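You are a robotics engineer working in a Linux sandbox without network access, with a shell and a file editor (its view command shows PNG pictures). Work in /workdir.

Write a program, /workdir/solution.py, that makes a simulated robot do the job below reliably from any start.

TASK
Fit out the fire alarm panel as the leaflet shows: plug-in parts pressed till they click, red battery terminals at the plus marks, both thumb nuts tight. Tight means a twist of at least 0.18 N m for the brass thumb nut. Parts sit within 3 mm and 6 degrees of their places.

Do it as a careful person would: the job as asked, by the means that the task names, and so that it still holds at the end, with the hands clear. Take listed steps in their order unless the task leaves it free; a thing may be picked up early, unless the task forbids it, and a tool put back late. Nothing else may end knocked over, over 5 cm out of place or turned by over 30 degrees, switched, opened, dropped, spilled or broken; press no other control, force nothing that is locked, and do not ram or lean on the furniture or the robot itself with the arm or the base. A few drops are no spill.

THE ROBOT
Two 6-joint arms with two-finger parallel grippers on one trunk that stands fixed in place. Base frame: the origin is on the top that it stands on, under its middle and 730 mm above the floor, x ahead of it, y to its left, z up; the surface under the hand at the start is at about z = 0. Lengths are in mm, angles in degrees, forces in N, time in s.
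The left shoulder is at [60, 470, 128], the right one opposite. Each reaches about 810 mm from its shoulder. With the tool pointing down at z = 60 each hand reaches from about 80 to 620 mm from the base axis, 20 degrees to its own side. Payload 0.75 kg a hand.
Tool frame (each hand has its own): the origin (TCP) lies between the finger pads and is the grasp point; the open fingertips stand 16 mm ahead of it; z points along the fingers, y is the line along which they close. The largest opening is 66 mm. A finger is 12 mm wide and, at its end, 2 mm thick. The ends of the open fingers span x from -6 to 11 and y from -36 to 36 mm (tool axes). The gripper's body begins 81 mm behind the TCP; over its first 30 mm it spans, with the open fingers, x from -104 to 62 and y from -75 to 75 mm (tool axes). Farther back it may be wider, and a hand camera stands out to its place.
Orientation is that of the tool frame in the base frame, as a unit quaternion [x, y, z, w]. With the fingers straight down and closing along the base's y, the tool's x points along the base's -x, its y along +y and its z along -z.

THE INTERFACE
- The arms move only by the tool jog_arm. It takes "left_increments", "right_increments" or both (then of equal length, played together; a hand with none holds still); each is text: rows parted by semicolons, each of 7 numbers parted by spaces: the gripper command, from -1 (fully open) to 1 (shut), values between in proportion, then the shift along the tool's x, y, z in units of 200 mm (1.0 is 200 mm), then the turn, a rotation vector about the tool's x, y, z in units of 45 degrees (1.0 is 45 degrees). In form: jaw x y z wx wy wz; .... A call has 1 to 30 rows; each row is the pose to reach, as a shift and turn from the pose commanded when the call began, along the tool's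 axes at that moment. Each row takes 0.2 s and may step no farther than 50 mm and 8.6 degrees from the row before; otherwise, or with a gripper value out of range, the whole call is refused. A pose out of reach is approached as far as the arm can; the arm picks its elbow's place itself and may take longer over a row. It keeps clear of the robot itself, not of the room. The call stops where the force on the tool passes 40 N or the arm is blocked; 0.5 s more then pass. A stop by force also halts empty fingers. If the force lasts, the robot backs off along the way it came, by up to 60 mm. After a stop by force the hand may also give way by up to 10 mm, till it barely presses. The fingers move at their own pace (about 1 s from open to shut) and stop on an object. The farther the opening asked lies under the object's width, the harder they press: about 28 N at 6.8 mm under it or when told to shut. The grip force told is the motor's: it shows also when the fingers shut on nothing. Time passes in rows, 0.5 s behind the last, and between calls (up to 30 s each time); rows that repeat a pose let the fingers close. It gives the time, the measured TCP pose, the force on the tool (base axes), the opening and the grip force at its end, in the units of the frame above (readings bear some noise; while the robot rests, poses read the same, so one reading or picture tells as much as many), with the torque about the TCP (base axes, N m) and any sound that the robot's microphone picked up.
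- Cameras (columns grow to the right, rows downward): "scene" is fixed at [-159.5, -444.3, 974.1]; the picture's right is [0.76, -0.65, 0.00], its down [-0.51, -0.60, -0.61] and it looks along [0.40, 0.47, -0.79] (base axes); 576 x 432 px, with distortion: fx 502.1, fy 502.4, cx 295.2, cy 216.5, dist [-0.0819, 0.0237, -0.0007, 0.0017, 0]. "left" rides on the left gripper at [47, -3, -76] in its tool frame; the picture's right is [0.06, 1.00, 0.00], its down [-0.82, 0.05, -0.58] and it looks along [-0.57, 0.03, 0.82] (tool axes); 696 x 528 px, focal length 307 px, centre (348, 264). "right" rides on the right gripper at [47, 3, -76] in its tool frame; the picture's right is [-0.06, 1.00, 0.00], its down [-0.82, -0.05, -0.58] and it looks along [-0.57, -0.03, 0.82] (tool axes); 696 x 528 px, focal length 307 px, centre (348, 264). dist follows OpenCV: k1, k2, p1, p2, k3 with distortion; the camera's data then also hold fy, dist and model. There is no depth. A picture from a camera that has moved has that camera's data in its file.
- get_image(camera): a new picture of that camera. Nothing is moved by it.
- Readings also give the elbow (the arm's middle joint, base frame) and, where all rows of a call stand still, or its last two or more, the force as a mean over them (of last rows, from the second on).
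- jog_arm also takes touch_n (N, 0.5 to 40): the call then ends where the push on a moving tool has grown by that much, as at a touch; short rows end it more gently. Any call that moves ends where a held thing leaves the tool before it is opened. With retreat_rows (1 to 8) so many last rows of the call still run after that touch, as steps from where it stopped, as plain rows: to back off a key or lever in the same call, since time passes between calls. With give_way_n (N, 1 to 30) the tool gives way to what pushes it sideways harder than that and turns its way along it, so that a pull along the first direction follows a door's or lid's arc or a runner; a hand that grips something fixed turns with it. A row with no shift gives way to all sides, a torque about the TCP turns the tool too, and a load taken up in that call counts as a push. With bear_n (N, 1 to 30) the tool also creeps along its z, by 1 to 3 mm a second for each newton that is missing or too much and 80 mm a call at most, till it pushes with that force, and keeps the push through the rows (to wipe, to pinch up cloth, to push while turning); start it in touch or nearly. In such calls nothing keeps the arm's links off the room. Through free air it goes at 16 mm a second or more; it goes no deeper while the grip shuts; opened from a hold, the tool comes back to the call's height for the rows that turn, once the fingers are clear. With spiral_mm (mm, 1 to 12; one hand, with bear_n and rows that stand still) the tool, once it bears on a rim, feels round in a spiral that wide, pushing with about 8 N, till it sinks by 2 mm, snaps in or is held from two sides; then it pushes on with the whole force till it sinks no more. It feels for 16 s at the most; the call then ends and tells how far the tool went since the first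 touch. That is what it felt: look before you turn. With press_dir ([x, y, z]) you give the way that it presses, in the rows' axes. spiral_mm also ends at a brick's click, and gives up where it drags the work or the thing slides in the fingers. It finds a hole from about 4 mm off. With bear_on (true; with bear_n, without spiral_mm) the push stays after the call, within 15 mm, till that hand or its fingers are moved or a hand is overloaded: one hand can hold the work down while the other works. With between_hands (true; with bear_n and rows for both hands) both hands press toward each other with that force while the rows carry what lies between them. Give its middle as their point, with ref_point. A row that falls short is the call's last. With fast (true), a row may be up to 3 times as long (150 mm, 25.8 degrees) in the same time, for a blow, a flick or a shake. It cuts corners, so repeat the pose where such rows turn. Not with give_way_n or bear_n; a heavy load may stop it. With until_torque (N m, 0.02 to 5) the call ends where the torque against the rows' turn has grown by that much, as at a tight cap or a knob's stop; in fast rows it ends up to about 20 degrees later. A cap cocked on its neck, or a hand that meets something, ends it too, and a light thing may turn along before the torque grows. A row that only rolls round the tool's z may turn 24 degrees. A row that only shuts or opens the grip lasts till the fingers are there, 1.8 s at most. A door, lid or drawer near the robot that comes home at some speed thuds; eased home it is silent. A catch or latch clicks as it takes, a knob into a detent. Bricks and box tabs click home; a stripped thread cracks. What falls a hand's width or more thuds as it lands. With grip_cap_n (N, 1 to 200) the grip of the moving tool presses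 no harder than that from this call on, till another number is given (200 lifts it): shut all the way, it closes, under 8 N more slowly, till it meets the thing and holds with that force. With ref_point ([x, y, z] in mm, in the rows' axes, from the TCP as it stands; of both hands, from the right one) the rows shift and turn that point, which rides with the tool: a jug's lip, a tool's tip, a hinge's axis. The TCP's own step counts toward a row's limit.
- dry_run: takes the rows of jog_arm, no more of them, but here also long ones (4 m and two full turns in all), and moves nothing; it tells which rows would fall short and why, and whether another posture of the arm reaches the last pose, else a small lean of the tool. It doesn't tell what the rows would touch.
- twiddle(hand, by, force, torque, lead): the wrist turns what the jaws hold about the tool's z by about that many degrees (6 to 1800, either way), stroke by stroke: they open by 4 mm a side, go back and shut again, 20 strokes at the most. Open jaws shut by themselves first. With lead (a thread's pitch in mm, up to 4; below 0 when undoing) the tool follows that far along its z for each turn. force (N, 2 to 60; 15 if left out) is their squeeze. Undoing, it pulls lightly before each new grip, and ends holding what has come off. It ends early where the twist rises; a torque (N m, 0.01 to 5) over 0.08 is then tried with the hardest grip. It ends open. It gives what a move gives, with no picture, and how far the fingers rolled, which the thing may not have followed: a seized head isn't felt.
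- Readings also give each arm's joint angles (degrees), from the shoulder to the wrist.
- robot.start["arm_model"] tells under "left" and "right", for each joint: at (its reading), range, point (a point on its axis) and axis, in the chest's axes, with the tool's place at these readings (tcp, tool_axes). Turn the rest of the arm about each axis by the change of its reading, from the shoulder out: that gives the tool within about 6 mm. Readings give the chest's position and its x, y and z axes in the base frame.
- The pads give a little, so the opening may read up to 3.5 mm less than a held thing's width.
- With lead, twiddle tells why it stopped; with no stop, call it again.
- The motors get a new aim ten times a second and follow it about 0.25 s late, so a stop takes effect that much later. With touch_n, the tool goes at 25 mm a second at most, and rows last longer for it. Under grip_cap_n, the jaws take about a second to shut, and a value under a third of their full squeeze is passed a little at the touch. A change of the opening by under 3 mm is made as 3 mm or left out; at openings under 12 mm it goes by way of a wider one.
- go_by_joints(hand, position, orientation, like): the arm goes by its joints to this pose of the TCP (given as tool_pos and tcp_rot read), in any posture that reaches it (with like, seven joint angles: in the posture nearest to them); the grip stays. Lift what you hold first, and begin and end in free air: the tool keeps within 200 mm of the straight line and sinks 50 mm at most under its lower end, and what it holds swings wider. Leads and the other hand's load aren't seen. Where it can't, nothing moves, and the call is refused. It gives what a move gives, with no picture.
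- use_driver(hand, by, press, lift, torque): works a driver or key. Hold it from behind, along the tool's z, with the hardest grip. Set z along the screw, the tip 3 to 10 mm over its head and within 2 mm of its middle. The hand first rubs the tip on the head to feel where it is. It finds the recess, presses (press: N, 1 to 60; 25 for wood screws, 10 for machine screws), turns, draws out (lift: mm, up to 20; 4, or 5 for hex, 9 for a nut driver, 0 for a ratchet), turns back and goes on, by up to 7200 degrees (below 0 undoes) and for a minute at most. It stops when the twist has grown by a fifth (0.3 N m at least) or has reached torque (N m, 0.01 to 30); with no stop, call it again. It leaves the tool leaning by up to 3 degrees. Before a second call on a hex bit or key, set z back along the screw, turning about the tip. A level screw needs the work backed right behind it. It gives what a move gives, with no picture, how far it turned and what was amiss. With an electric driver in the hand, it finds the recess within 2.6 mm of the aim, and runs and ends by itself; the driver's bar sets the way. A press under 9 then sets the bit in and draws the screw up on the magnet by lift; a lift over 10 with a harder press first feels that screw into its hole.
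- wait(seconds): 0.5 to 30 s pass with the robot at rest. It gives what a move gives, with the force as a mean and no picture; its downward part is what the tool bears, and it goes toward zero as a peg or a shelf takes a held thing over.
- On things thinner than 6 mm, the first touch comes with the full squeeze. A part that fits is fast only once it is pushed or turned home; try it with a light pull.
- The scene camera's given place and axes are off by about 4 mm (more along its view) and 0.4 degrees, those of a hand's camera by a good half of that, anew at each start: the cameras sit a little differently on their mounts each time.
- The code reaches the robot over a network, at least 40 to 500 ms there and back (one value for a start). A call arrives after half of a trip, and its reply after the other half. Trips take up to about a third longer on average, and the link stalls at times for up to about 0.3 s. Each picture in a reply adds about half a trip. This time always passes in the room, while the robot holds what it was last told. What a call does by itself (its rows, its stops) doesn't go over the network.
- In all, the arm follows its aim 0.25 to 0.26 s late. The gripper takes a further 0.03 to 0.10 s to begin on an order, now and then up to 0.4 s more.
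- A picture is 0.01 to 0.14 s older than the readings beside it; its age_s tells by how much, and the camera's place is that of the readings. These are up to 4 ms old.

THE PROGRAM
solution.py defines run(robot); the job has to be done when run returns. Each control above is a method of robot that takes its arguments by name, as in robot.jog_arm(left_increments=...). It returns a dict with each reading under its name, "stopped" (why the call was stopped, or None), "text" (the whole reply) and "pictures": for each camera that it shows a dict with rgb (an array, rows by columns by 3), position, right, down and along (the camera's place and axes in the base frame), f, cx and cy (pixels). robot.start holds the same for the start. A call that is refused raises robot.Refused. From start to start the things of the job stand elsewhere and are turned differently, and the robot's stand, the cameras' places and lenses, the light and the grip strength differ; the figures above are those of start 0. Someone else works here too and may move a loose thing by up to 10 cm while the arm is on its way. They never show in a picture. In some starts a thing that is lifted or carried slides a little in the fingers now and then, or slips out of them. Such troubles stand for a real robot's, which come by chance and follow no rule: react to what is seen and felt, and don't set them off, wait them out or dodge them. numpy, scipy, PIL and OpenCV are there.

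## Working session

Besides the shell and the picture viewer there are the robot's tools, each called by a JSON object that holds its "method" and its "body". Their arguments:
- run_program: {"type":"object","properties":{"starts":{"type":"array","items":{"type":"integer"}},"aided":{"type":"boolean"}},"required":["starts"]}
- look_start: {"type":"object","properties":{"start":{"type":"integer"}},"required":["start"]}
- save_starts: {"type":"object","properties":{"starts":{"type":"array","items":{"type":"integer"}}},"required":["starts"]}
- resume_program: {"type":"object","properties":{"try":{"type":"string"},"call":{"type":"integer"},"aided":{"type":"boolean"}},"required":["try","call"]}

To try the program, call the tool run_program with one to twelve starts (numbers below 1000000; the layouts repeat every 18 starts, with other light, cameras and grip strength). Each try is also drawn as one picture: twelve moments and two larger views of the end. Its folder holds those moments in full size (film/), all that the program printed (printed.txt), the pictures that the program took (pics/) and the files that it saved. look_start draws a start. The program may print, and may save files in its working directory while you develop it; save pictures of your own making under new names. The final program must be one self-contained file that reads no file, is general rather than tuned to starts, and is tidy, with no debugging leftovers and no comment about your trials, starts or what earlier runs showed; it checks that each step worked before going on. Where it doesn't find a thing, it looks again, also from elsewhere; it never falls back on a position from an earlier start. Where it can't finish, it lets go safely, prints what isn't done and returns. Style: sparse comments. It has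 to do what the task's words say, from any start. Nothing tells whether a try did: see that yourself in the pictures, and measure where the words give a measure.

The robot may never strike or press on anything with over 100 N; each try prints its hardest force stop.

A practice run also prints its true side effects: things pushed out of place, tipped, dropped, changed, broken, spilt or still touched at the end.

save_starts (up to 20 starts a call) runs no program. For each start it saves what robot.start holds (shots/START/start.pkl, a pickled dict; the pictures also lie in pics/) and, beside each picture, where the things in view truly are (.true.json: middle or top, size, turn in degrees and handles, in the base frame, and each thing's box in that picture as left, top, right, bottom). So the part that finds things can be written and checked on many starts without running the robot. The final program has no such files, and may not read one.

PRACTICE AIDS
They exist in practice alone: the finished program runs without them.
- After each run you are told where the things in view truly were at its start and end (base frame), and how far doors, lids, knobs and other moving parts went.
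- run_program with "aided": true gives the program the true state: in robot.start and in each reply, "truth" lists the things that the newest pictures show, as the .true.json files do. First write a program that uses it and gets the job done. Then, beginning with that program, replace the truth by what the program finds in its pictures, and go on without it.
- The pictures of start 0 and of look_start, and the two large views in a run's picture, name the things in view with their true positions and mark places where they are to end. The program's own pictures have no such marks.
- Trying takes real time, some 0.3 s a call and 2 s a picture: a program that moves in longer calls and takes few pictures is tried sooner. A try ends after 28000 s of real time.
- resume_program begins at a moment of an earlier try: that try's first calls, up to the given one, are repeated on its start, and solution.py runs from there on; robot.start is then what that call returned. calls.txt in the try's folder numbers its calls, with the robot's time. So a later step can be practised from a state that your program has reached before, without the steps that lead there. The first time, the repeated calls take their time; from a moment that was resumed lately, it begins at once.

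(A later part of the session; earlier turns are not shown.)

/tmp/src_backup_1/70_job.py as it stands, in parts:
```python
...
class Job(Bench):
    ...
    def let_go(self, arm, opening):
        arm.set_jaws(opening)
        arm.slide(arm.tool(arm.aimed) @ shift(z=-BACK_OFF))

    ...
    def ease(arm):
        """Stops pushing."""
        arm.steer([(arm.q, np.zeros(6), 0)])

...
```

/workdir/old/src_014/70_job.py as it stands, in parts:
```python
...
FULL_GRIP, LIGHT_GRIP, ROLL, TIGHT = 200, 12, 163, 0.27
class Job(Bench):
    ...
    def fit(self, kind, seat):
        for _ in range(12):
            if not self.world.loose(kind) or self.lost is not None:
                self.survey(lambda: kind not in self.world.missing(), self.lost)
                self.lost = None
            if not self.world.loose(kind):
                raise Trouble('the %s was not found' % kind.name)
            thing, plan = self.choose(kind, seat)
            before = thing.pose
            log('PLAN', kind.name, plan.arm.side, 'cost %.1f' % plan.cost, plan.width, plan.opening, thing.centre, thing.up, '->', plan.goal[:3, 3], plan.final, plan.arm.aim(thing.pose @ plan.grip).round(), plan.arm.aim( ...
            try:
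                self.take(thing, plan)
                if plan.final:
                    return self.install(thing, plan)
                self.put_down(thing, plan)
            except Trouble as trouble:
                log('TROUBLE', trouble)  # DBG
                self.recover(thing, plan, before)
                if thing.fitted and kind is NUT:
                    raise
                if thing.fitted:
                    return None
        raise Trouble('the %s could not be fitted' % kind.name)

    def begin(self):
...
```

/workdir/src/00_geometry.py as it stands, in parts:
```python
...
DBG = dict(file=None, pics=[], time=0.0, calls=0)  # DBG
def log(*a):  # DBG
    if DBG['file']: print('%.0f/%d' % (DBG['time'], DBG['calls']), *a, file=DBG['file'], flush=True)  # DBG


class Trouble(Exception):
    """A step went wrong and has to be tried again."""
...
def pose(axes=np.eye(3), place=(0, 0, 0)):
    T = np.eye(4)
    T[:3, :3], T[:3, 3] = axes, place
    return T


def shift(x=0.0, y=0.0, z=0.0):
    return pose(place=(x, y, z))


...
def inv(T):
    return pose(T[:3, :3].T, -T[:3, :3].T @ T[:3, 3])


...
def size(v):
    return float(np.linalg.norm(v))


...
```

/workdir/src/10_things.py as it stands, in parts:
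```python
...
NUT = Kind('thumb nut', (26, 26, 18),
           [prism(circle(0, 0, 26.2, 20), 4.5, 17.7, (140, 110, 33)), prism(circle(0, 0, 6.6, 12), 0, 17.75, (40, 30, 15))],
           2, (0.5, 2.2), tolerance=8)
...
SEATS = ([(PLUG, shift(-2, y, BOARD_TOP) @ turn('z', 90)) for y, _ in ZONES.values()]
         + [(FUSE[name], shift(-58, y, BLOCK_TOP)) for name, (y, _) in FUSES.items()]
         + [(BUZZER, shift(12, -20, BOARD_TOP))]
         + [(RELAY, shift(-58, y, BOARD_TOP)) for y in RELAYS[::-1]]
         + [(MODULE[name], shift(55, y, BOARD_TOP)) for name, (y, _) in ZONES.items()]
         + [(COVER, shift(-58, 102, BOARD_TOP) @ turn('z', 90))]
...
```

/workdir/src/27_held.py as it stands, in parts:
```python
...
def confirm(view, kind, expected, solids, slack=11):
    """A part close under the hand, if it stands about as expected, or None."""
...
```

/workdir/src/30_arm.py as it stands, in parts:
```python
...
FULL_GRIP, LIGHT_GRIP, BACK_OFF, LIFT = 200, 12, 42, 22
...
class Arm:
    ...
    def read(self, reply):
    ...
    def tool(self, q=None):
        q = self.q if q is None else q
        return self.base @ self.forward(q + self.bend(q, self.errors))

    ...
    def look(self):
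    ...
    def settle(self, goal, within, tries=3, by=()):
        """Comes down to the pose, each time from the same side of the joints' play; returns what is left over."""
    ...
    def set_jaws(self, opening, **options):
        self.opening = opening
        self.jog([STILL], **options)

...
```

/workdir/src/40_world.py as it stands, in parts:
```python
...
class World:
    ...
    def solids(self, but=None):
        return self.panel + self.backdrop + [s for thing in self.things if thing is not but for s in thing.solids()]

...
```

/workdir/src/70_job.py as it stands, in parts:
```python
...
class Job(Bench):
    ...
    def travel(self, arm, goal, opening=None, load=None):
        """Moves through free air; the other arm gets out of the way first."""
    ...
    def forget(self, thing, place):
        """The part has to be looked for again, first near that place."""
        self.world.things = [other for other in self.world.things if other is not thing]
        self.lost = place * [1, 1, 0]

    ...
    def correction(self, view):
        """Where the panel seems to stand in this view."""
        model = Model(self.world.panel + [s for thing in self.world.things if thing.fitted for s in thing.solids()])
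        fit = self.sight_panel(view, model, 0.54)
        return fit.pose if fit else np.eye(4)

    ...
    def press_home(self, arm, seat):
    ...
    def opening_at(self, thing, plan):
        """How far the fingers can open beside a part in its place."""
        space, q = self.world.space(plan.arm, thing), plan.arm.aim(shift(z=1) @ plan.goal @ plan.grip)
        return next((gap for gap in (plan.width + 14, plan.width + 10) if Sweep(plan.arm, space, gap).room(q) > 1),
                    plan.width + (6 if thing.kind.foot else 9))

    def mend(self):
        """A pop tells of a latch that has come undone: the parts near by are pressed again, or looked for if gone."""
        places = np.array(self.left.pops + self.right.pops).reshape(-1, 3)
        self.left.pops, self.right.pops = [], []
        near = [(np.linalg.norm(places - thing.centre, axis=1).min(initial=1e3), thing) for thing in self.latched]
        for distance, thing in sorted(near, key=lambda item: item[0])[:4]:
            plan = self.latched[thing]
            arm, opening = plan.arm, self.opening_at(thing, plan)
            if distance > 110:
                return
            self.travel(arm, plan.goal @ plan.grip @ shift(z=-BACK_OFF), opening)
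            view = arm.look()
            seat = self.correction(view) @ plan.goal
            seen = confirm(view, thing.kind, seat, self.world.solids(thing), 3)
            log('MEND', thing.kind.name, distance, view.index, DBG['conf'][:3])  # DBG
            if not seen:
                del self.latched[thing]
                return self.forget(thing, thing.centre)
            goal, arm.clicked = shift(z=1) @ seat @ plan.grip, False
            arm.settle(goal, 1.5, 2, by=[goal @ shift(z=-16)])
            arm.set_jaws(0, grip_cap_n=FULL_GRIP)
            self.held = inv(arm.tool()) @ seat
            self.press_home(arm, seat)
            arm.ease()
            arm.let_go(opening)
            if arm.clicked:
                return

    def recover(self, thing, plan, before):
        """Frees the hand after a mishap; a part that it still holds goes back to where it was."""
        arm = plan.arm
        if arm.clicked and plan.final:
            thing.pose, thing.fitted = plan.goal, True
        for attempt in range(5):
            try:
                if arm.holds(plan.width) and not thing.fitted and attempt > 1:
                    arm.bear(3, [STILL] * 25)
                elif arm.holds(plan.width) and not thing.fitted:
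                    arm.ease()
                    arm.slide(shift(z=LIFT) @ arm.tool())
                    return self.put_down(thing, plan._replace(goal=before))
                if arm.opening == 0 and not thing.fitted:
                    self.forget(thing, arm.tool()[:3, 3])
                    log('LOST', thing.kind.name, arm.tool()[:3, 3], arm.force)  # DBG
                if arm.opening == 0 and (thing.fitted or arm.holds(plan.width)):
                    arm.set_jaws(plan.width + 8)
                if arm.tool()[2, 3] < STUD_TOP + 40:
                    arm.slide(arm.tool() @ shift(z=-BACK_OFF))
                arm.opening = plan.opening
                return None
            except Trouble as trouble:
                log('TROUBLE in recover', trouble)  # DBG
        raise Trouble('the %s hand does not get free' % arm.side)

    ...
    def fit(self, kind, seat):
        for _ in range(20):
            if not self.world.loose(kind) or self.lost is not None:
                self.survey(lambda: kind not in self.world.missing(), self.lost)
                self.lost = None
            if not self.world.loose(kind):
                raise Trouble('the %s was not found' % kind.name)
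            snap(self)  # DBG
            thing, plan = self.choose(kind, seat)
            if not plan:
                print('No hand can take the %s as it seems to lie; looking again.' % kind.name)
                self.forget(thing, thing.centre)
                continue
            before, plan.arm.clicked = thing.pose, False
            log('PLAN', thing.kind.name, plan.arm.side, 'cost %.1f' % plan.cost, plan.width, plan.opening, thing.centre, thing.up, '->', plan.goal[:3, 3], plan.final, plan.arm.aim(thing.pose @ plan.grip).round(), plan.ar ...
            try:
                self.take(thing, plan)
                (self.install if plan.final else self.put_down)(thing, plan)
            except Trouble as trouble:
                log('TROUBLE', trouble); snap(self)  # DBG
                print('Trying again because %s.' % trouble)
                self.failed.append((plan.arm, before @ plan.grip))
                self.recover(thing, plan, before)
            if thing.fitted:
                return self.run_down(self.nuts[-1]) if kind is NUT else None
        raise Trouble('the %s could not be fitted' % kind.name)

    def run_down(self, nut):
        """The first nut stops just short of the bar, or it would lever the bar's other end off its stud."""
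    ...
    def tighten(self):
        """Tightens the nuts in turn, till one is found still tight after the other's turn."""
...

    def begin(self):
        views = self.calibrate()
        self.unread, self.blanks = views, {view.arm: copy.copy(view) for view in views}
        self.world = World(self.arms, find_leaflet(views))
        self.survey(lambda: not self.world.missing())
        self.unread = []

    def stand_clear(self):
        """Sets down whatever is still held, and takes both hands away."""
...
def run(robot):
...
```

```bash
cd /workdir && cat src/50_plan.py src/60_setup.py src/65_nut.py
```

```text
# ---------------------------------------------------------------- choosing grips and ways

WIDEST = 54
DIP = 18  # how far the soft arm may swing below its way at speed
Plan = collections.namedtuple('Plan', 'cost arm grip width opening goal final')


def hand_outline(gap):
    """Points on the hand, in its own frame, and the room that each one needs."""
    sections, points = np.array(FINGER[::-1], float).T, []
    for z in (16, 12, 7, 1, -6, -14, -23, -33, -43, -52, -66):
        x0, x1, y0, y1 = (np.interp(z, sections[0], column) for column in sections[1:])
        points += [(x, side * (gap / 2 + y), z) for x in np.linspace(x0, x1, 4) for y in (y0, y1) for side in (-1, 1)]
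    points += itertools.product((-38, -4, 30), np.linspace(-75, 75, 7), (-81, -100))
    camera = (54, -70), (42, -76), (62, -82), (55, -110), (-60, -84), (-83, -88), (-106, -92), (-118, -115), (-70, -130)
    points += [(x, y, z) for x, z in camera for y in (-25, 0, 25)]
    points += [(x, y, z) for x, y in circle(0, 0, 80, 8) for z in (-135, -175, -215)]
    points = np.array(points, float)
    return points, 1.5 + 0.06 * (TIP[2] - points[:, 2])


class Sweep:
    """The room round an arm with its fingers at some gap, and perhaps with a load."""

    def __init__(self, arm, space, gap, load=None, extra=0.0, care=1.0):
        self.arm, self.space = arm, space
        self.points, self.needs = hand_outline(gap)
        if load is not None:
            counts = np.ceil(load[1] / 6).astype(int) + 1
            grid = carry(load[0], list(itertools.product(*map(np.linspace, -load[1], load[1], counts))))
            self.points, self.needs = np.r_[self.points, grid], np.r_[self.needs, np.full(len(grid), 3.0)]
        self.needs = care * self.needs + extra

    def room(self, q, dip=0):
        """The least ratio of room to need; under 1 is too tight."""
        T = shift(z=-dip) @ self.arm.tool(q)
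        points = carry(T, self.points)
        forearm = np.linspace(carry(T, (0, 0, -HAND)), (self.arm.base @ self.arm.elbow(q))[:3, 3], 7)[:-2]
        return min((np.minimum(self.space.clearance(points), points[:, 2]) / self.needs).min(),
                   self.space.clearance(forearm).min() / 45)

    def cost(self, T):
        """How awkward it is to work at this tool pose, to back off from it and to lift; None where it can't be done."""
        arm = self.arm
        margin, room = arm.margin(T), 9.0
        if margin < 0 or min(arm.margin(arm.reachable(P)) for P in (T @ shift(z=-BACK_OFF), shift(z=LIFT) @ T)) < 0:
            return None
        for share in (0, 0.3, 0.6, 1):
            room = min(room, self.room(arm.aim(arm.reachable(T @ shift(z=-share * BACK_OFF)))))
            if room < 1:
                return None
        return max(0, 1 - margin / 14) + max(0, 1 - (room - 1) / 0.8)

    def raised(self, T, height):
        T = self.arm.reachable(shift(z=max(height - T[2, 3], 0)) @ T)
        return np.clip(self.arm.aim(T), JOINT_LOW, JOINT_HIGH)

    def crossings(self, start, goal):
        """Stations between two poses: direct ways from the lowest up, then ever wider detours."""
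        heights, dice = (0, 70, 90, 110, 135, 160, 200, 250, 310), np.random.default_rng(0)
        for height in heights:
            yield [self.raised(start, height), self.raised(goal, height)]
        for spread in np.linspace(40, 130, 250):
            a, b = (self.raised(T, dice.choice(heights[:7])) for T in (start, goal))
            shares = np.sort(dice.uniform(-0.3, 1.3, dice.integers(1, 3)).clip(0, 1))
            stations = [shift(*dice.normal(0, spread, 2)) @ self.arm.tool(a + (b - a) * share) for share in shares]
            yield [a, *(self.raised(T, dice.choice(heights[1:7])) for T in stations), b]

    def tightest(self, stations, ends, enough):
        """The least room along a way, against what can be asked so near its ends; gives up below `enough`."""
        least, legs = 1.0, zip(stations, stations[1:], [0] + [DIP] * (len(stations) - 3) + [0])
        for q, dip in ((q, dip) for a, b, dip in legs for q in self.arm.between(a, b, 18)):
            asked = min(1, *(room + size(self.arm.tool(q)[:2, 3] - place) / 100 for place, room in ends))
            least = min(least, (max(self.room(q, dip), 0) + 0.05) / (asked + 0.05))
            if least <= enough:
                break
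        return least

    def way(self, goal):
        """Joint vectors that lead up, across and down to the goal, no higher than need be."""
        arm, start, end = self.arm, self.arm.tool(), self.raised(goal, 0)
        ends = [(arm.tool(q)[:2, 3], 0.85 * max(self.room(q), 0)) for q in (arm.q, end)]
        best, across = 0.5, None
        for count, stations in enumerate(self.crossings(start, goal)):
            room = self.tightest([arm.q, *stations, end], ends, best)
            if room > best:
                best, across = room, stations
                DBG['way'] = (count, round(room, 2))  # DBG
            if best >= (1 if count < 60 else 0.85):
                break
        if not across:
            raise Trouble('there is no clear way for the %s arm' % arm.side)
        log('   way', *DBG['way'])  # DBG
        path = arm.between(arm.q, across[0], 18) + [q for a, b in zip(across, across[1:]) for q in arm.between(a, b, 29)]
        return path + across[-1:] + arm.between(across[-1], end, 14)


def next_up(kind, up):
    """The side to turn upward next, by a quarter turn about an axis that the fingers can span."""
    if up[2] == 0 and abs(np.cross(up, UPRIGHT) @ kind.extent) <= WIDEST:
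        return UPRIGHT
    return (0, 1, 0) if up[2] and kind.extent[0] <= WIDEST else (1, 0, 0)


def grip_at(tip, across, direction, on_axis=False):
    axes = np.array([np.cross(across, direction), across, direction]).T
    return pose(axes, tip - axes @ (TIP * [not on_axis, 1, 1]))


def turning_grips(kind, up, new_up):
    """Grips that slant so far that the hand clears the table before and after a quarter turn."""
    up, new_up = np.array(up), np.array(new_up)
    across = np.cross(up, new_up)
    for tilt, cost in ((38, 0), (35, 0.3), (41, 0.3), (32, 0.8)):
        direction = -up * np.cos(np.radians(tilt)) - new_up * np.sin(np.radians(tilt))
        tip = kind.centre + [0, 0, kind.foot / 2] + 5 * direction
        for axis, least in ((up, 2.6 + 5.1 * np.sin(np.radians(tilt))), (new_up, 7.0)):
            tip = tip + axis * max(0, least - (tip - kind.centre) @ axis - abs(kind.extent @ axis) / 2)
        yield cost, grip_at(tip, across, direction), abs(kind.extent @ across)


def level_grips(kind, up):
    """Grips from above."""
    up = np.array(up)
    height = abs(kind.extent @ up)
    for across in np.r_[np.eye(3), -np.eye(3)]:
        width, along = abs(kind.extent @ across), np.cross(across, up)
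        if across @ up or width > WIDEST or kind.round and across[0] and up[2]:
            continue
        length = abs(kind.extent @ along)
        slides = (0, 12, -12, 20, -20, 27, -27) if length > 90 else (0,)
        for lean, slide, share in itertools.product((0, 10, -10, 20, -20, 30, -30), slides, (1, 0.65)):
            direction = -up * np.cos(np.radians(lean)) + along * np.sin(np.radians(lean))
            depth = min(max(0.6 * height, 12), 20, height - 2.6 - 5.1 * abs(direction @ along) - 1.3 * kind.foot * up[2]) * share
            tip = kind.centre + up * (height / 2 - depth) + along * slide + (direction @ along) * along * depth / 2
            if up[2] == 0 and across[2] == 0:
                tip[2] += kind.foot / 2
            cost = (lean / 15) ** 2 + abs(slide) / 15 + 2 * (1 - share) + 0.4 * (width > length) + (across[2] != 0)
            if depth > 5 and (share == 1 or depth > 7.5):
                yield cost, grip_at(tip, across, direction, kind is NUT), width


class Planner:
    """Finds the next move of a part: into its place, or to a spot on the table from where that gets easier."""

    def __init__(self, world, thing, seat, avoid=(), care=1.0):
        self.world, self.thing, self.kind, self.avoid, self.care = world, thing, thing.kind, avoid, care
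        self.spaces = {arm: world.space(arm, thing) for arm in world.arms}
        self.sweeps, self.reserved = {}, []
        self.endings = self.ways_in(self.kind.alike(seat))

    def cost(self, arm, gap, T):
        if (arm, gap) not in self.sweeps:
            self.sweeps[arm, gap] = Sweep(arm, self.spaces[arm], gap, care=self.care)
        return self.sweeps[arm, gap].cost(T)

    def ways_in(self, seats):
        plans = []
        for cost, grip, width in sorted(level_grips(self.kind, UPRIGHT), key=lambda option: option[0]):
            if plans and cost > min(plans)[0] + 1.5 or self.kind is NUT and grip[2, 2] > -0.999:
                continue
            for arm, seat in itertools.product(self.world.arms, seats):
                more = self.cost(arm, width + 5, seat @ grip)
                if more is not None:
                    facing = 0.002 * abs(arm.sign * arm.aim(seat @ grip)[5] + 140 * (self.kind is NUT)) + 1e-6 * len(plans)
                    plans.append(Plan(cost + more + facing, arm, grip, width, None, seat, True))
        return [plan for plan in sorted(plans) if plan.cost < min(plans).cost + 2][:16]

    def picks(self, T, plans):
        """Those plans that can start with the part at this pose, with the cost of that added."""
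        spins = range(0, 360, 30) if self.kind.round and abs(T[2, 2]) > 0.9 else (0,)
        for plan, spin in itertools.product(plans, spins):
            grip = turn('z', spin) @ plan.grip
            for slack, penalty in ((14, 0), (8, 0.6)):
                opening = min(plan.width + slack, 66)
                more = self.cost(plan.arm, opening, T @ grip)
                if more is not None:
                    more += penalty + 0.001 * abs(plan.arm.aim(T @ grip)[5])
                    more += 3 * sum(arm is plan.arm and size(P[:3] - (T @ grip)[:3]) < 6 and size(P[:3, :3] - (T @ grip)[:3, :3]) < 0.3
                                    for arm, P in self.avoid)
                    goal = None if plan.goal is None else plan.goal @ turn('z', -spin)
                    yield plan._replace(cost=plan.cost + more, grip=grip, opening=opening, goal=goal)
                    break

    def starts(self, grips):
        return [Plan(cost + 0.5 * (arm is not self.endings[0].arm), arm, grip, width, None, None, False)
                for cost, grip, width in grips for arm in self.world.arms]

    def onward(self, T):
        """The cost of the next pick if the part stood like this, or None."""
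        up = Thing(self.kind, T).up
        plans = self.endings[:6] if up == UPRIGHT else self.starts(list(turning_grips(self.kind, up, next_up(self.kind, up)))[:1])
        plan = next(self.picks(T, plans), None)
        return plan and plan.cost - (self.endings[0].cost if up == UPRIGHT else 0)

    def spots(self):
        """Free places on the table, the handiest first."""
        (x0, y0), (_, y1) = WORK_AREA
        grid = np.array(list(itertools.product(np.arange(x0 + 120, 140, 25.0), np.arange(y0 + 70, y1 - 90, 25.0), [5.0])))
        grid = np.r_[[[*self.thing.centre[:2], 5]], grid]
        free = Space([*self.world.fixed, *self.reserved, block(-100, 100, -186, 186, 10),
                      *(thing.box() for thing in self.world.things if thing is not self.thing)]).distances(grid).min(0)
        free -= max(size(self.kind.extent[:2]), size(self.kind.extent[::2]) * (self.thing.up != UPRIGHT)) / 2
        costs = (np.linalg.norm(grid - self.thing.centre, axis=1) / 250 + np.maximum(0, 45 - free) / 25
                 + np.linalg.norm(grid - self.endings[0].goal[:3, 3], axis=1) / 500)
        return [(costs[i], grid[i]) for i in np.argsort(costs) if free[i] > 14]

    def move(self, grips, new_up):
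        picks = sorted(self.picks(self.thing.pose, self.starts(grips)), key=lambda plan: plan.cost)
        picks = [plan for arm in self.world.arms for plan in [plan for plan in picks if plan.arm is arm][:3]]
        best = Plan(np.inf, *[None] * 6)
        for cost, spot in self.spots() if picks else ():
            if cost + min(plan.cost for plan in picks) > best.cost - 0.5:
                break
            for yaw in range(0, 360, 20):
                goal = shift(*spot[:2]) @ turn('z', yaw) @ self.kind.resting(new_up)
                onward = self.onward(goal) if any(plan.arm.margin(goal @ plan.grip) > 0 for plan in picks) else None
                for plan in picks if onward is not None else ():
                    swing = size(plan.arm.aim(goal @ plan.grip) - plan.arm.aim(self.thing.pose @ plan.grip))
                    total = cost + plan.cost + onward + swing / 500
                    more = self.cost(plan.arm, plan.opening, goal @ plan.grip) if total < best.cost else None
                    if more is not None and total + more < best.cost:
                        best = plan._replace(cost=total + more, goal=goal)
        return best if best.arm else None

    def clear_away(self, place):
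        """A move that takes the part well away from that place."""
        self.reserved = [post(place, 80, 10)]
        return self.move(list(level_grips(self.kind, self.thing.up)), self.thing.up) if self.endings else None

    def plan(self):
        kind, up = self.kind, self.thing.up
        if not self.endings:
            return None
        if up == UPRIGHT:
            plan = min(self.picks(self.thing.pose, self.endings), key=lambda plan: plan.cost, default=None)
            good = plan and plan.cost < self.endings[0].cost + 2.8
        else:
            plan = self.move(list(turning_grips(kind, up, next_up(kind, up))), next_up(kind, up))
            good = plan and plan.cost < 5.5
        return plan if good else self.move(list(level_grips(kind, up)), up) or plan


# ---------------------------------------------------------------- getting one's bearings

class Bench:
    """The two arms, and what they know of the panel and their own errors."""

    def __init__(self, robot):
        self.robot = robot
        self.arms = self.left, self.right = Arm(robot, 'left'), Arm(robot, 'right')
        self.calibration = Calibration(self.arms)
        self.panel = Model(panel_solids())

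    def measure_fingers(self, view):
        def outline(points, steps, sides):
            chosen = (sides.min(1) < 0) & (points[:, 2] > -9)
            return chosen, chosen

        model, tool = Model(finger_solids(view.gap, 1)), view.tool
        free, view.free = view.free, np.ones_like(view.free)
        guess = best_of(model, view, [tool @ shift(z=z) for z in (0, -4, 4)], 20, 4)
        fit = Fit(model, view, guess, [3, 3, 3, 0.05, 0.05, 0.05], (8, 5, 3, 2, 2), 3, choose=outline)
        view.free = free
        log('fingers', view.arm.side, fit.share, fit.count, (inv(fit.pose) @ view.camera)[:3, 3] - view.arm.stated_mount[:3, 3])  # DBG
        if fit.share > 0.6:
            self.calibration.add_fingers(view.arm, (inv(fit.pose) @ view.camera)[:3, 3])
        return fit.share > 0.6

    def board_in(self, view):
        """The middle and yaw of the green circuit board, and whether all of it shows."""
        rgb = cv2.GaussianBlur(view.image, (0, 0), 1.2) + 4
        green = (rgb @ [-0.5, 1, -0.5] > 0.13 * rgb.mean(2)) & view.free
        green = cv2.morphologyEx(green.astype(np.uint8), cv2.MORPH_CLOSE, np.ones((5, 5), np.uint8))
        outlines = cv2.findContours(green, cv2.RETR_EXTERNAL, cv2.CHAIN_APPROX_NONE)[0]
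        outlines = [view.at_height(o[:, 0], BOARD_TOP)[:, :2].astype(np.float32) for o in outlines]
        outlines = [o for o in outlines if 4000 < cv2.contourArea(o) < 50000 and np.abs(o).max() < 900]
        if not outlines:
            return None
        middle, sides, yaw = cv2.minAreaRect(max(outlines, key=cv2.contourArea))
        log('board', middle, sides, yaw)  # DBG
        return np.array([*middle, BOARD_TOP]), wrap(yaw, 90), 165 < min(sides) and max(sides) < 215

    def find_panel(self):
        arm = self.left
        spots = [np.array([x, y, 0.0]) for x, y in ((390, 90), (390, 220), (300, 0), (250, 200), (430, -20))]
        for _ in range(9):
            if not spots:
                break
            spot = spots.pop(0)
            goals = [arm.viewing(spot, 330, -35, lean, 170) for lean in (-5, 0, 5, 10, 15, 20, 30)]
            arm.follow([arm.aim(next((goal for goal in goals if arm.margin(goal) > 3), goals[-1]))])
            view = arm.look()
            board = self.board_in(view)
            if board is None:
                continue
            middle, yaw, whole = board
            if whole:
                guess = shift(*middle[:2]) @ turn('z', yaw) @ shift(y=-60)
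                tries = [guess @ shift(z=z) @ turn('z', a) for z in (0, -12, 12) for a in (0, -2, 2)]
                fit = Fit(self.panel, view, best_of(self.panel, view, tries, 14), [30, 30, 30, 5, 5, 5],
                          (10, 7, 5, 3, 2, 2), 8)
                log('first fit', fit.share, fit.count)  # DBG
                if fit.share > 0.7:
                    self.calibration.start_at(fit.pose[:3, 3], heading(fit.pose[:3, 0]))
                    view.camera = arm.base @ view.camera
                    fit.pose, fit.information = arm.base @ fit.pose, np.diag(1 / np.r_[[1.0] * 3, [0.3] * 3] ** 2)
                    self.calibration.add_panel(view, fit)
                    return
            if size(middle[:2] - spot[:2]) > 15:
                spots.insert(0, middle)
        raise Trouble('the panel was not found')

    def sight_panel(self, view, model, enough):
        """The panel as the view shows it, or None. The search widens till it fits well."""
        spread, fits = self.calibration.spread(view), []
        doubt = np.sqrt(spread.diagonal())[:3].max()
        turned = [shift(z=z) @ turn('z', a) for z in (0, -7, 7) for a in (0, -2, 2, -4, 4)]
        tilted = [T @ turn(axis, a) for T in turned for axis in 'xy' for a in (-4, 4)]
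        for guesses, reach in (([], 0), (turned, 16), (turned, 44), (tilted, 44))[int(doubt > 3.5) + int(doubt > 9):]:
            guess = best_of(model, view, guesses, reach) if guesses else np.eye(4)
            for reaches in [(10, 7, 5, 3, 2, 2)] * 3 if guesses else [(8, 5, 3, 2, 2)]:
                fits.append(Fit(model, view, guess, 9 * spread + bool(fits) * np.diag([9, 9, 9, 1, 1, 1]), reaches, 8))
                guess = fits[-1].pose
                if fits[-1].share > enough + 0.05:
                    break
            fit = max(fits, key=lambda fit: fit.share * (fit.count > 100))
            if fit.share > enough + 0.05:
                break
        log('   panel', view.index, view.arm.side, '%.2f' % fit.share, fit.count, len(fits), 'doubt %.1f' % doubt, 'tool', offset(inv(fit.pose) @ view.tool, view.tool))  # DBG
        DBG['pics'][view.index]['seen'] = inv(fit.pose) @ view.camera  # DBG
        return fit if fit.share > enough and fit.count > 100 else None

    def calibrate(self):
        """Returns the views that were taken for it."""
        self.right.follow([self.right.aim(self.right.rest_pose())])
        self.find_panel()
        views = []
        for arm in self.arms:
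            side, wanted = -arm.sign, 5
            for x, y, z, yaw, lean in ((-20, 110, 190, 0, -15), (-30, 130, 150, -70, -30), (-40, 120, 140, 50, -35),
                                       (-130, 130, 130, -10, 25), (-30, 140, 130, -150, -20), (-60, 90, 170, -30, -10),
                                       (-30, 100, 180, 10, -20), (-80, 60, 150, -50, 0)):
                goal = pointing((x, side * y + 10, z), side * yaw, lean)
                while arm.margin(goal) < 2 and abs(goal[1, 3]) < 260:
                    goal = shift(-6, side * 10) @ goal
                arm.follow([arm.aim(goal)])
                views.append(arm.look())
                fit = self.sight_panel(views[-1], self.panel, 0.68)
                if fit:
                    self.calibration.add_panel(views[-1], fit)
                    wanted -= 1
                if not wanted:
                    break
            if wanted > 2:
                raise Trouble('the %s camera does not make out the panel' % arm.side)
            arm.follow([arm.aim(arm.rest_pose())])
            views.append(arm.look())
            self.measure_fingers(views[-1])
        log('calibration', self.calibration.values)  # DBG
        for view in views:
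            view.mount = view.arm.mount()
            view.camera = view.arm.tool(view.q) @ view.mount
            DBG['pics'][view.index].update(final=view.camera, fmount=view.mount)  # DBG
        return views


# ---------------------------------------------------------------- the thumb nuts

PITCH, FREE_TURNS, ROLL = 1.0, 5.3, 163
TIGHT = 0.27  # N m as read, which includes the wrist's own friction


class Nut:
    """A thumb nut on its stud, which the wrist turns stroke by stroke."""

    def __init__(self, thing, plan, seat):
        self.thing, self.plan, self.seat, self.arm = thing, plan, seat, plan.arm
        self.opening, self.turns = plan.width + 14, 0.0
        self.q = self.arm.aim(shift(z=2) @ seat @ plan.grip)

    def grip(self, roll):
        return self.arm.tool(np.r_[self.q[:5], self.arm.sign * roll])

    def take(self, roll, squeeze):
        arm, goal = self.arm, self.grip(roll)
        if size(offset(goal, arm.tool())[:2]) > 3.5 and arm.opening == 0:
            self.let_go()
        arm.opening = self.opening
        arm.jog([STILL, *arm.rolling(roll)])
        arm.anchor()
        miss = offset(goal, arm.tool())
        log('   rolled back', miss[:3], arm.force)  # DBG
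        if size(miss[:3] * [1, 1, 0.55]) > 2:
            miss = arm.settle(goal, 1.8)
            arm.steer([(arm.aimed, np.zeros(6), 0)])
        arm.set_jaws(0, grip_cap_n=squeeze)
        log('   regrip', miss[:3], offset(goal, arm.tool())[:3], arm.gap, arm.force, '%.3f' % arm.twist, DBG['grip'])  # DBG
        if abs(arm.gap - self.plan.width + 1) > 3:
            raise Trouble('the fingers have missed the thumb nut')

    def stroke(self, rows, bear=None, **options):
        """Returns whether the twist has risen."""
        arm, start = self.arm, self.arm.roll
        arm.bear(bear, rows, **options) if bear else arm.jog(rows, **options)
        self.turns += (arm.roll - start) / 360
        log('   STROKE', '%.1f %.2f %.3f' % (arm.roll - start, self.turns, arm.twist), offset(self.grip(arm.roll), arm.tool())[:3], arm.gap, arm.force, arm.stopped)  # DBG
        return 'torque' in (arm.stopped or '')

    def let_go(self):
        self.arm.set_jaws(self.opening)
        self.arm.anchor()
        self.arm.slide(self.arm.tool() @ shift(z=-BACK_OFF))

    def start(self):
        """Turns it on under a light push; a light pull then tells whether the thread has caught."""
        arm = self.arm
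        for _ in range(3):
            try:
                self.stroke(arm.rolling(ROLL, 15), 4, until_torque=0.15)
                arm.ease()
                height = arm.tool()[2, 3]
                for _ in range(4):
                    arm.push(-7)
                    log('   pull', arm.tool()[2, 3] - height, arm.force)  # DBG
                    if arm.tool()[2, 3] > height + 3:
                        return False
                arm.ease()
                return True
            except Trouble as trouble:
                log('TROUBLE', trouble)  # DBG
                self.take(-ROLL, FULL_GRIP)
        raise Trouble('the thumb nut does not catch its thread')

    def run(self, turns):
        """Runs it down with a light grip, till it has made so many turns in all or is twice felt to bear."""
        arm, felt = self.arm, 0
        for _ in range(16):
            if felt > 1 or self.turns > turns - 0.08:
                return
            try:
                self.take(-ROLL, LIGHT_GRIP)
                start, step = self.turns, 23 if self.turns < FREE_TURNS - 0.1 else 11.5
                rises = self.stroke(arm.rolling(min(ROLL, arm.roll + 360 * (turns - start)), step), until_torque=0.1)
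                felt = rises + felt * (rises and self.turns - start < 0.15)
                arm.ease()
            except Trouble as trouble:
                log('TROUBLE', trouble)  # DBG
                self.let_go()
        raise Trouble('the thumb nut cannot be run down')

    def tighten(self):
        """Turns it with a firm grip till the twist is well over the measure; returns the degrees that this took."""
        arm, start = self.arm, self.turns
        for attempt in range(12):
            try:
                self.take(-100, FULL_GRIP)
                if not self.stroke(arm.rolling(45, 5), until_torque=0.17):
                    continue
                arm.ease()
                place, twists = arm.tool()[:2, 3], [0]
                while len(twists) < 40 and size(arm.tool()[:2, 3] - place) < 3.5:
                    self.stroke([np.r_[STILL[:5], 2.5]] * 3)
                    twists.append(arm.twist)
                    if np.mean(twists[-2:]) > max(TIGHT - 0.007 * attempt, 0.23):
                        print('Thumb nut tightened with %.2f N m.' % np.mean(twists[-2:]))
                        return 360 * (self.turns - start)
            except Trouble as trouble:
                log('TROUBLE', trouble)  # DBG
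                self.let_go()
        raise Trouble('a thumb nut does not get tight')
```

```bash
cd /workdir && cat dev/main_lab.py dev/main_drop.py dev/build.sh dev/t_smoke.py; ls dev runs
```

```text
whole = run
def run(robot):
    DBG['file']=open('log.txt','w'); DBG['limit']=LIMIT
    try:
        import traceback
        SEATS[:]=SEATS[FIRST:]
        whole(robot)
    except BaseException: log(traceback.format_exc()); print(traceback.format_exc()[-300:])
    finally:
        print('time %.0f'%DBG['time'])
        DBG.pop('file').close(); DBG['file']=None; DBG.pop('last',None); pickle.dump(DBG,open('dbg.pkl','wb'))
FIRST,LIMIT=0,3300


def toss(job, thing, plan, dice):
    """Carries the held part over the tray and lets it fall on the way."""
    arm = plan.arm
    for _ in range(60):
        way = unit(np.r_[dice.normal(size=2), 0]); big = thing.kind.extent[0] > 80
        spot = np.array([dice.uniform(-100, 40), dice.uniform(-150, 150) if dice.random() < .4 else dice.uniform(0, 165) * (1 if arm is job.left else -1), 0])
        T = arm.tool(); T[:2, 3] = spot[:2]; T[2, 3] = dice.uniform(75, 100) + 45 * big + 40 * (spot[1] < -20)
        T = nudge(T, np.r_[0, 0, 0, 0, 0, dice.uniform(-60, 60)]); E = shift(*way * 50) @ T
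        thing.pose = arm.tool() @ job.held
        sweep = Sweep(arm, job.world.space(arm, thing), plan.width + 16, Thing(thing.kind, job.held).box(), 8)
        if all(arm.margin(P) > 3 and sweep.room(arm.aim(P), 8) > 1 for P in (T, E)): break
    job.travel(arm, T, load=thing)
    arm.opening = plan.width + 16
    arm.follow([arm.aim(E)])
    job.forget(thing, arm.tool()[:3, 3])
    log('TOSSED', thing.kind.name, spot)
    return spot + [0, 0, 15]


def run(robot):
    import traceback
    DBG['file']=open('log.txt','w'); DBG['limit']=1500; DBG['drops']=[]
    try:
        job = Job(robot); job.begin()
        dice = np.random.default_rng(int(abs(robot.start['left_tool_pos'][0] * 1000 + robot.start['right_tool_pos'][1] * 10)))
        pool = [PLUG, PLUG, *FUSE.values(), BUZZER, BUZZER, RELAY, RELAY, *MODULE.values(), MODULE['green'], NUT, NUT, BATTERY, BAR, COVER]
        kinds = list(dict.fromkeys(pool[i] for i in dice.permutation(len(pool))))[:6]
        for kind in sorted(kinds, key=lambda k: k.extent[0]):
            for _ in range(2):
                try:
                    thing = job.world.loose(kind)[0]; p = Planner(job.world, thing, dict(SEATS)[kind])
                    plan = min(p.picks(thing.pose, p.starts(list(level_grips(kind, thing.up)))), key=lambda plan: plan.cost)
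                    job.take(thing, plan)
                    place = toss(job, thing, plan, dice)
                    views = job.views_round(place); snap(job)
                    DBG['drops'].append((KINDS.index(kind), place, [v.index for v in views], DBG['time']))
                    break
                except (Trouble, ValueError, IndexError) as trouble: log('TROUBLE', trouble)
        job.stand_clear()
    except BaseException: log(traceback.format_exc()); print(traceback.format_exc()[-300:])
    finally:
        print('time %.0f'%DBG['time'])
        DBG.pop('file').close(); DBG['file']=None; DBG.pop('last',None); pickle.dump(DBG,open('dbg.pkl','wb'))
#!/bin/bash
# build.sh main.py  -> solution.py with debug lines
cat /workdir/src/*.py $1 > /workdir/solution.py; python3 -m py_compile /workdir/solution.py
import sys; sys.path.insert(0,'/workdir/dev')
from fake import *
s=int(sys.argv[1]); j,r=fake_job(S.Lab if hasattr(S,'Lab') else S.Job,s); j.probe=True
S.DBG['file']=sys.stdout if 'v' in sys.argv else None
class V: index=0; gap=66
S.Arm.look=lambda self: V()
S.recognise=lambda view,thing,solids: Thing(thing.kind,thing.pose)
S.World.take_in=lambda *a: None
S.Job.see_grip=lambda *a: None
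S.Job.line_up=lambda self,thing,plan: plan.goal
tk=S.Job.take
def take(self,thing,plan): r.width=plan.width; tk(self,thing,plan)
S.Job.take=take
jg=r.jog_arm
def jog(left_increments=None,right_increments=None,**k):
    side='left' if left_increments else 'right'; t=left_increments or right_increments
    rows=np.array([x.split() for x in t.split(';')],float); assert len(rows)<=30,len(rows)
    if np.abs(rows[:,1:6]).max()==0 and rows[:,6].any():
        assert np.abs(np.diff(np.r_[0,rows[:,6]*45])).max()<24
        stop='until_torque' in k and 'bear_n' not in k and (k['until_torque']>.15 or len(j.nuts)>1 and j.nuts[1].turns>5); r.T[side]=r.T[side]@turn('z',rows[-1,6]*45 if not stop else 5); r.t+=.2*len(rows)+.8; o=r.reply(side,rows[-1,0]); o['stopped']='torque' if stop else None; o[side+'_ft_torque']=np.array([0,0,.3]); return o
    if 'bear_n' in k: r.T[side]=r.T[side]@shift(z=8 if len(rows)<10 else 14 if len(rows)<12 else 20)
    o=jg(left_increments,right_increments)
    if 'bear_n' not in k and len(rows)<8 and 0: pass
    o['text']='snap' if len(rows)<9 else ''; return o
r.jog_arm=jog
ph=S.Arm.push
def push(self,f):
    T=r.T[self.side]; ph(self,f); r.T[self.side]=T; self.read(r.reply(self.side,1,'snap')); self.ordered=T
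S.Arm.push=push
for kind,seat in [SEATS[i] for i in (0,7,14,15,17,18,19)]:
    j.fit(kind,seat); print(kind.name,r.t,r.n)
j.tighten(); print(r.t,r.n); j.stand_clear()
dev:
a12.py
base.py
build.sh
bundle.py
data.py
edge0.py
fake.py
fitfinger.py
fitmisc.py
fitpanel.py
fitparts.py
full.py
main_drop.py
main_dyn.py
main_elbow.py
main_lab.py
main_part.py
main_stiff.py
main_survey.py
mm.py
mont.py
replay.py
sheet.py
show.py
t1.py
t2.py
t3.py
t4.py
t5.py
t_cal.py
t_coverz.py
t_det.py
t_hover.py
t_hover2.py
t_hover3.py
t_inhand.py
t_plan.py
t_smoke.py
t_world.py
util.py

runs:
002_start1
003_start0
004_start0
005_start0
006_start0
006_start1
006_start2
007_start0
007_start1
007_start2
007_start3
007_start4
007_start5
007_start6
007_start7
007_start8
008_start10
008_start11
008_start12
008_start13
008_start14
008_start15
008_start16
008_start17
008_start9
009_start0
010_start0
011_start1
011_start2
011_start3
011_start4
011_start5
011_start6
012_start0
012_start1
012_start10
012_start11
012_start12
012_start2
012_start3
012_start4
012_start5
012_start7
012_start8
012_start9
013_start0
013_start3
014_start0
014_start1
014_start10
014_start11
014_start12
014_start13
014_start2
014_start3
014_start4
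014_start5
014_start6
014_start7
015_start1800
015_start1803
015_start1805
015_start1806
015_start1809
015_start1814
016_start1800
017_start1818
017_start1819
017_start1820
017_start1821
017_start1822
017_start1823
017_start1824
017_start1825
017_start1826
017_start1827
017_start1828
017_start1829
018_start1830
018_start1831
018_start1832
018_start1833
018_start1834
018_start1835
018_start1836
018_start1837
018_start1838
018_start1839
018_start1840
018_start1841
```

```bash
cd /workdir && python3 - <<'E'
import re
p='src/70_job.py'; s=open(p).read()
s=s.replace("""            if thing.fitted:
                return self.run_down(self.nuts[-1]) if kind is NUT else None
        raise Trouble('the %s could not be fitted' % kind.name)
""","""            if thing.fitted and kind is NUT:
                self.run_down(self.nuts[-1])
            if self.mend() or thing.fitted:
                return
        raise Trouble('the %s could not be fitted' % kind.name)
""")
old=s[s.index("    def mend(self):"):s.index("    def recover(self")]
new='''    def press_again(self, thing):
        """Returns whether this was the part that had come undone."""
        plan = self.latched[thing]
        arm, opening = plan.arm, self.opening_at(thing, plan)
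        self.travel(arm, plan.goal @ plan.grip @ shift(z=-BACK_OFF), opening)
        view = arm.look()
        seat = self.correction(view) @ plan.goal
        seen = confirm(view, thing.kind, seat, self.world.solids(thing), 3)
        log('MEND', thing.kind.name, view.index, DBG['conf'][:3])  # DBG
        if not seen:
            del self.latched[thing]
            self.forget(thing, thing.centre)
            return True
        goal, arm.clicked = shift(z=1) @ seat @ plan.grip, False
        arm.settle(goal, 1.5, 2, by=[goal @ shift(z=-16)])
        arm.set_jaws(0, grip_cap_n=FULL_GRIP)
        try:
            self.held = inv(arm.tool()) @ seat
            return self.press_home(arm, seat)
        finally:
            arm.ease()
            arm.let_go(opening)

    def mend(self):
        """A pop tells of a latch that has come undone. Returns whether a part has left its place for good."""
        places, count = np.array(self.left.pops + self.right.pops).reshape(-1, 3), len(self.latched)
        self.left.pops, self.right.pops = [], []
        near = {thing: np.linalg.norm(places - thing.centre, axis=1).min(initial=1e3) for thing in self.latched}
        for thing in sorted(near, key=near.get)[:4]:
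            try:
                if near[thing] > 110 or self.press_again(thing):
                    break
            except Trouble as trouble:
                print(trouble)
        return len(self.latched) < count

'''
s=s.replace(old,new)
old=s[s.index("def run(robot):"):]
new='''def run(robot):
    job = Job(robot)
    try:
        job.begin()
        for _ in range(len(SEATS) + 6):
            if job.open_seats():
                job.fit(*job.open_seats()[0])
        if job.open_seats():
            raise Trouble('parts keep coming undone')
        job.tighten()
        print('The panel is fitted out.')
    except Trouble as trouble:
        steps = ['fit the ' + kind.name for kind, _ in job.open_seats()] + ['tighten the thumb nuts']
        print('Stopped because %s. Not done: %s.' % (trouble, '; '.join(steps)))
    job.stand_clear()
'''
s=s.replace(old,new)
s=s.replace("""    def begin(self):
""","""    def open_seats(self):
        taken = [thing.pose[:3, 3] for thing in (self.world.things if self.world else ()) if thing.fitted]
        return [(kind, seat) for kind, seat in SEATS if all(size(place - seat[:3, 3]) > 1 for place in taken)]

    def begin(self):
""")
open(p,'w').write(s)
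E
dev/build.sh dev/main_lab.py && export OMP_NUM_THREADS=1 OPENBLAS_NUM_THREADS=1 && time python3 dev/t_smoke.py 9 && dev/build.sh dev/main_drop.py; cat dev/fake.py dev/replay.py dev/data.py | head -150
```

```text
terminal plug 56.00000000000001 27
buzzer 142.79999999999998 67
fuse cover 205.0 94
battery 237.6 112
clamp bar 264.99999999999994 129
thumb nut 351.5999999999999 179
thumb nut 466.19999999999993 239
Thumb nut tightened with 0.30 N m.
Thumb nut tightened with 0.30 N m.
Thumb nut tightened with 0.30 N m.
529.1999999999998 275
# ideal kinematic stand-in for code-path smoke tests (no pictures)
import sys; sys.path.insert(0,'/workdir/dev')
from t_plan import *
class Fake:
    class Refused(Exception): pass
    def __init__(s,start): s.start=start; s.r=dict(start); s.t=0; s.width=0; s.n=0; s.T={}
    def bind(s,arms):
        s.arms={a.side:a for a in arms}
        for a in arms: a.q=a.aim(a.rest_pose()); a.anchor(); s.T[a.side]=a.forward(a.q); a.robot=s
    def reply(s,side,jaw,text=''):
        a=s.arms[side]; T=s.T[side]; s.n+=1
        s.r.update({side+'_tool_pos':list(T[:3,3]),side+'_tcp_rot':list(Rotation.from_matrix(T[:3,:3]).as_quat()),side+'_joint angles':list(np.insert(a.inverse(T),2,0)),side+'_finger_gap':max(33*(1-jaw),s.width-1),'time_s':s.t,'text':text})
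        return dict(s.r)
    def jog_arm(s,left_increments=None,right_increments=None,**k):
        side='left' if left_increments else 'right'; rows=np.array([r.split() for r in (left_increments or right_increments).split(';')],float)
        assert len(rows)<=30; P=[np.eye(4)]+[nudge(np.eye(4),np.r_[r[1:4]*200,r[4:]*45]) for r in rows]
        for a,b in zip(P,P[1:]): d=offset(b,a); assert size(d[:3])<50 and size(d[3:])<8.6,d
        s.T[side]=s.T[side]@P[-1]; s.t+=0.2*len(rows)+0.8
        return s.reply(side,rows[-1,0])
    def twiddle(s,hand,**k): return s.reply(hand,0,'tight')
def fake_job(cls,s):
    b,w=bench_of(s); r=Fake(b.robot.start); j=cls(r); j.calibration.values=b.calibration.values; j.calibration.publish(); r.bind(j.arms)
    w.arms=j.arms; j.world=w; S.Arm.command=lambda self,q,slack: self.forward(q)
    return j,r
# rebuilds bench + world from a run's log up to a time
import sys,re; sys.path.insert(0,'/workdir/dev')
from show import *
def nums(t): return np.array(re.findall(r'-?\d+\.?\d*(?:e-?\d+)?',t),float)
def rebuild(run,upto):
    r=glob.glob(f'/workdir/runs/{run}*')[0]; s=int(r.split('start')[1]); txt=open(r+'/log.txt').read(); D=load_run(run)
    rb=type('R',(),{})(); rb.start=pickle.load(open(f'/workdir/shots/{s%18}/start.pkl','rb')); j=S.Job(rb)
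    j.calibration.values=nums(re.search(r'calibration \[(.*?)\]',txt,re.S).group(1)); j.calibration.publish()
    x,y,a=nums(re.search(r'leaflet \[(.*?)\]',txt).group(1)); j.world=w=World(j.arms,shift(x,y)@turn('z',a))
    for a in j.arms: a.q=a.aim(a.rest_pose()); a.anchor()
    snaps=[n for n in D.get('snaps',[]) if n['time']<=upto]
    if snaps:
        n=snaps[-1]
        for k,T,f in n['things']: t=Thing(KINDS[k],T); t.fitted=f; w.things.append(t)
        for a,q in zip(j.arms,n['q']): a.q=q; a.anchor()
    return j,w,D
import sys,pickle,glob,json,os; sys.path.insert(0,'/workdir')
import numpy as np
def things_of(d):
    return d if isinstance(d,list) else d.get('things',[])
def load(s):
    run=f'/workdir/runs/{"007" if s<9 else "008"}_start{s}'
    D=pickle.load(open(run+'/dbg.pkl','rb'))
    T={}
    Z=np.eye(4); Z[2,3]=1.1
    for p in D['pics']:
        for k in('final','seen','fbase'):
            if k in p: p[k]=Z@p[k]
    L=[x for f in glob.glob(f'/workdir/shots/{s}/pics/*.true.json') for x in things_of(json.load(open(f)))]
    for p in D['pics']:
        t=p.get('truth')
        if t: L+= things_of(t) if not isinstance(t,dict) or 'things' in t else [x for v in t.values() for x in v]
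    for x in L: T[(x['name'],tuple(x['centre']))]=x
    D['truth']=list(T.values())
    return D
def view_of(S,p,key='final'):
    v=S.View(p['pic'],p[key] if key in p else p['final'],p['fmount'],p['gap']); v.balance(p['tint']); return v

def run4(S):
    D=load(0); r=type('R',(),{})(); r.start=pickle.load(open('/workdir/shots/0/start.pkl','rb')); b=S.Bench(r)
    b.calibration.values=D['cal'].copy(); b.calibration.values[2]-=1.1; b.calibration.publish(); V=[]
    for i,l in enumerate([l for l in pickle.load(open('/workdir/runs/004_start0/log.pkl','rb')) if l['kind']=='pic']):
        a=b.left if i<21 else b.right; q=a.inverse(a.stated_camera(l['pic'])@S.inv(a.stated_mount))
        v=S.View(l['pic'],a.tool(q)@a.mount(),a.mount(),66); v.balance(a.tint); V.append(v)
    return V,b
real	1m10.006s
user	1m9.827s
sys	0m0.133s
```

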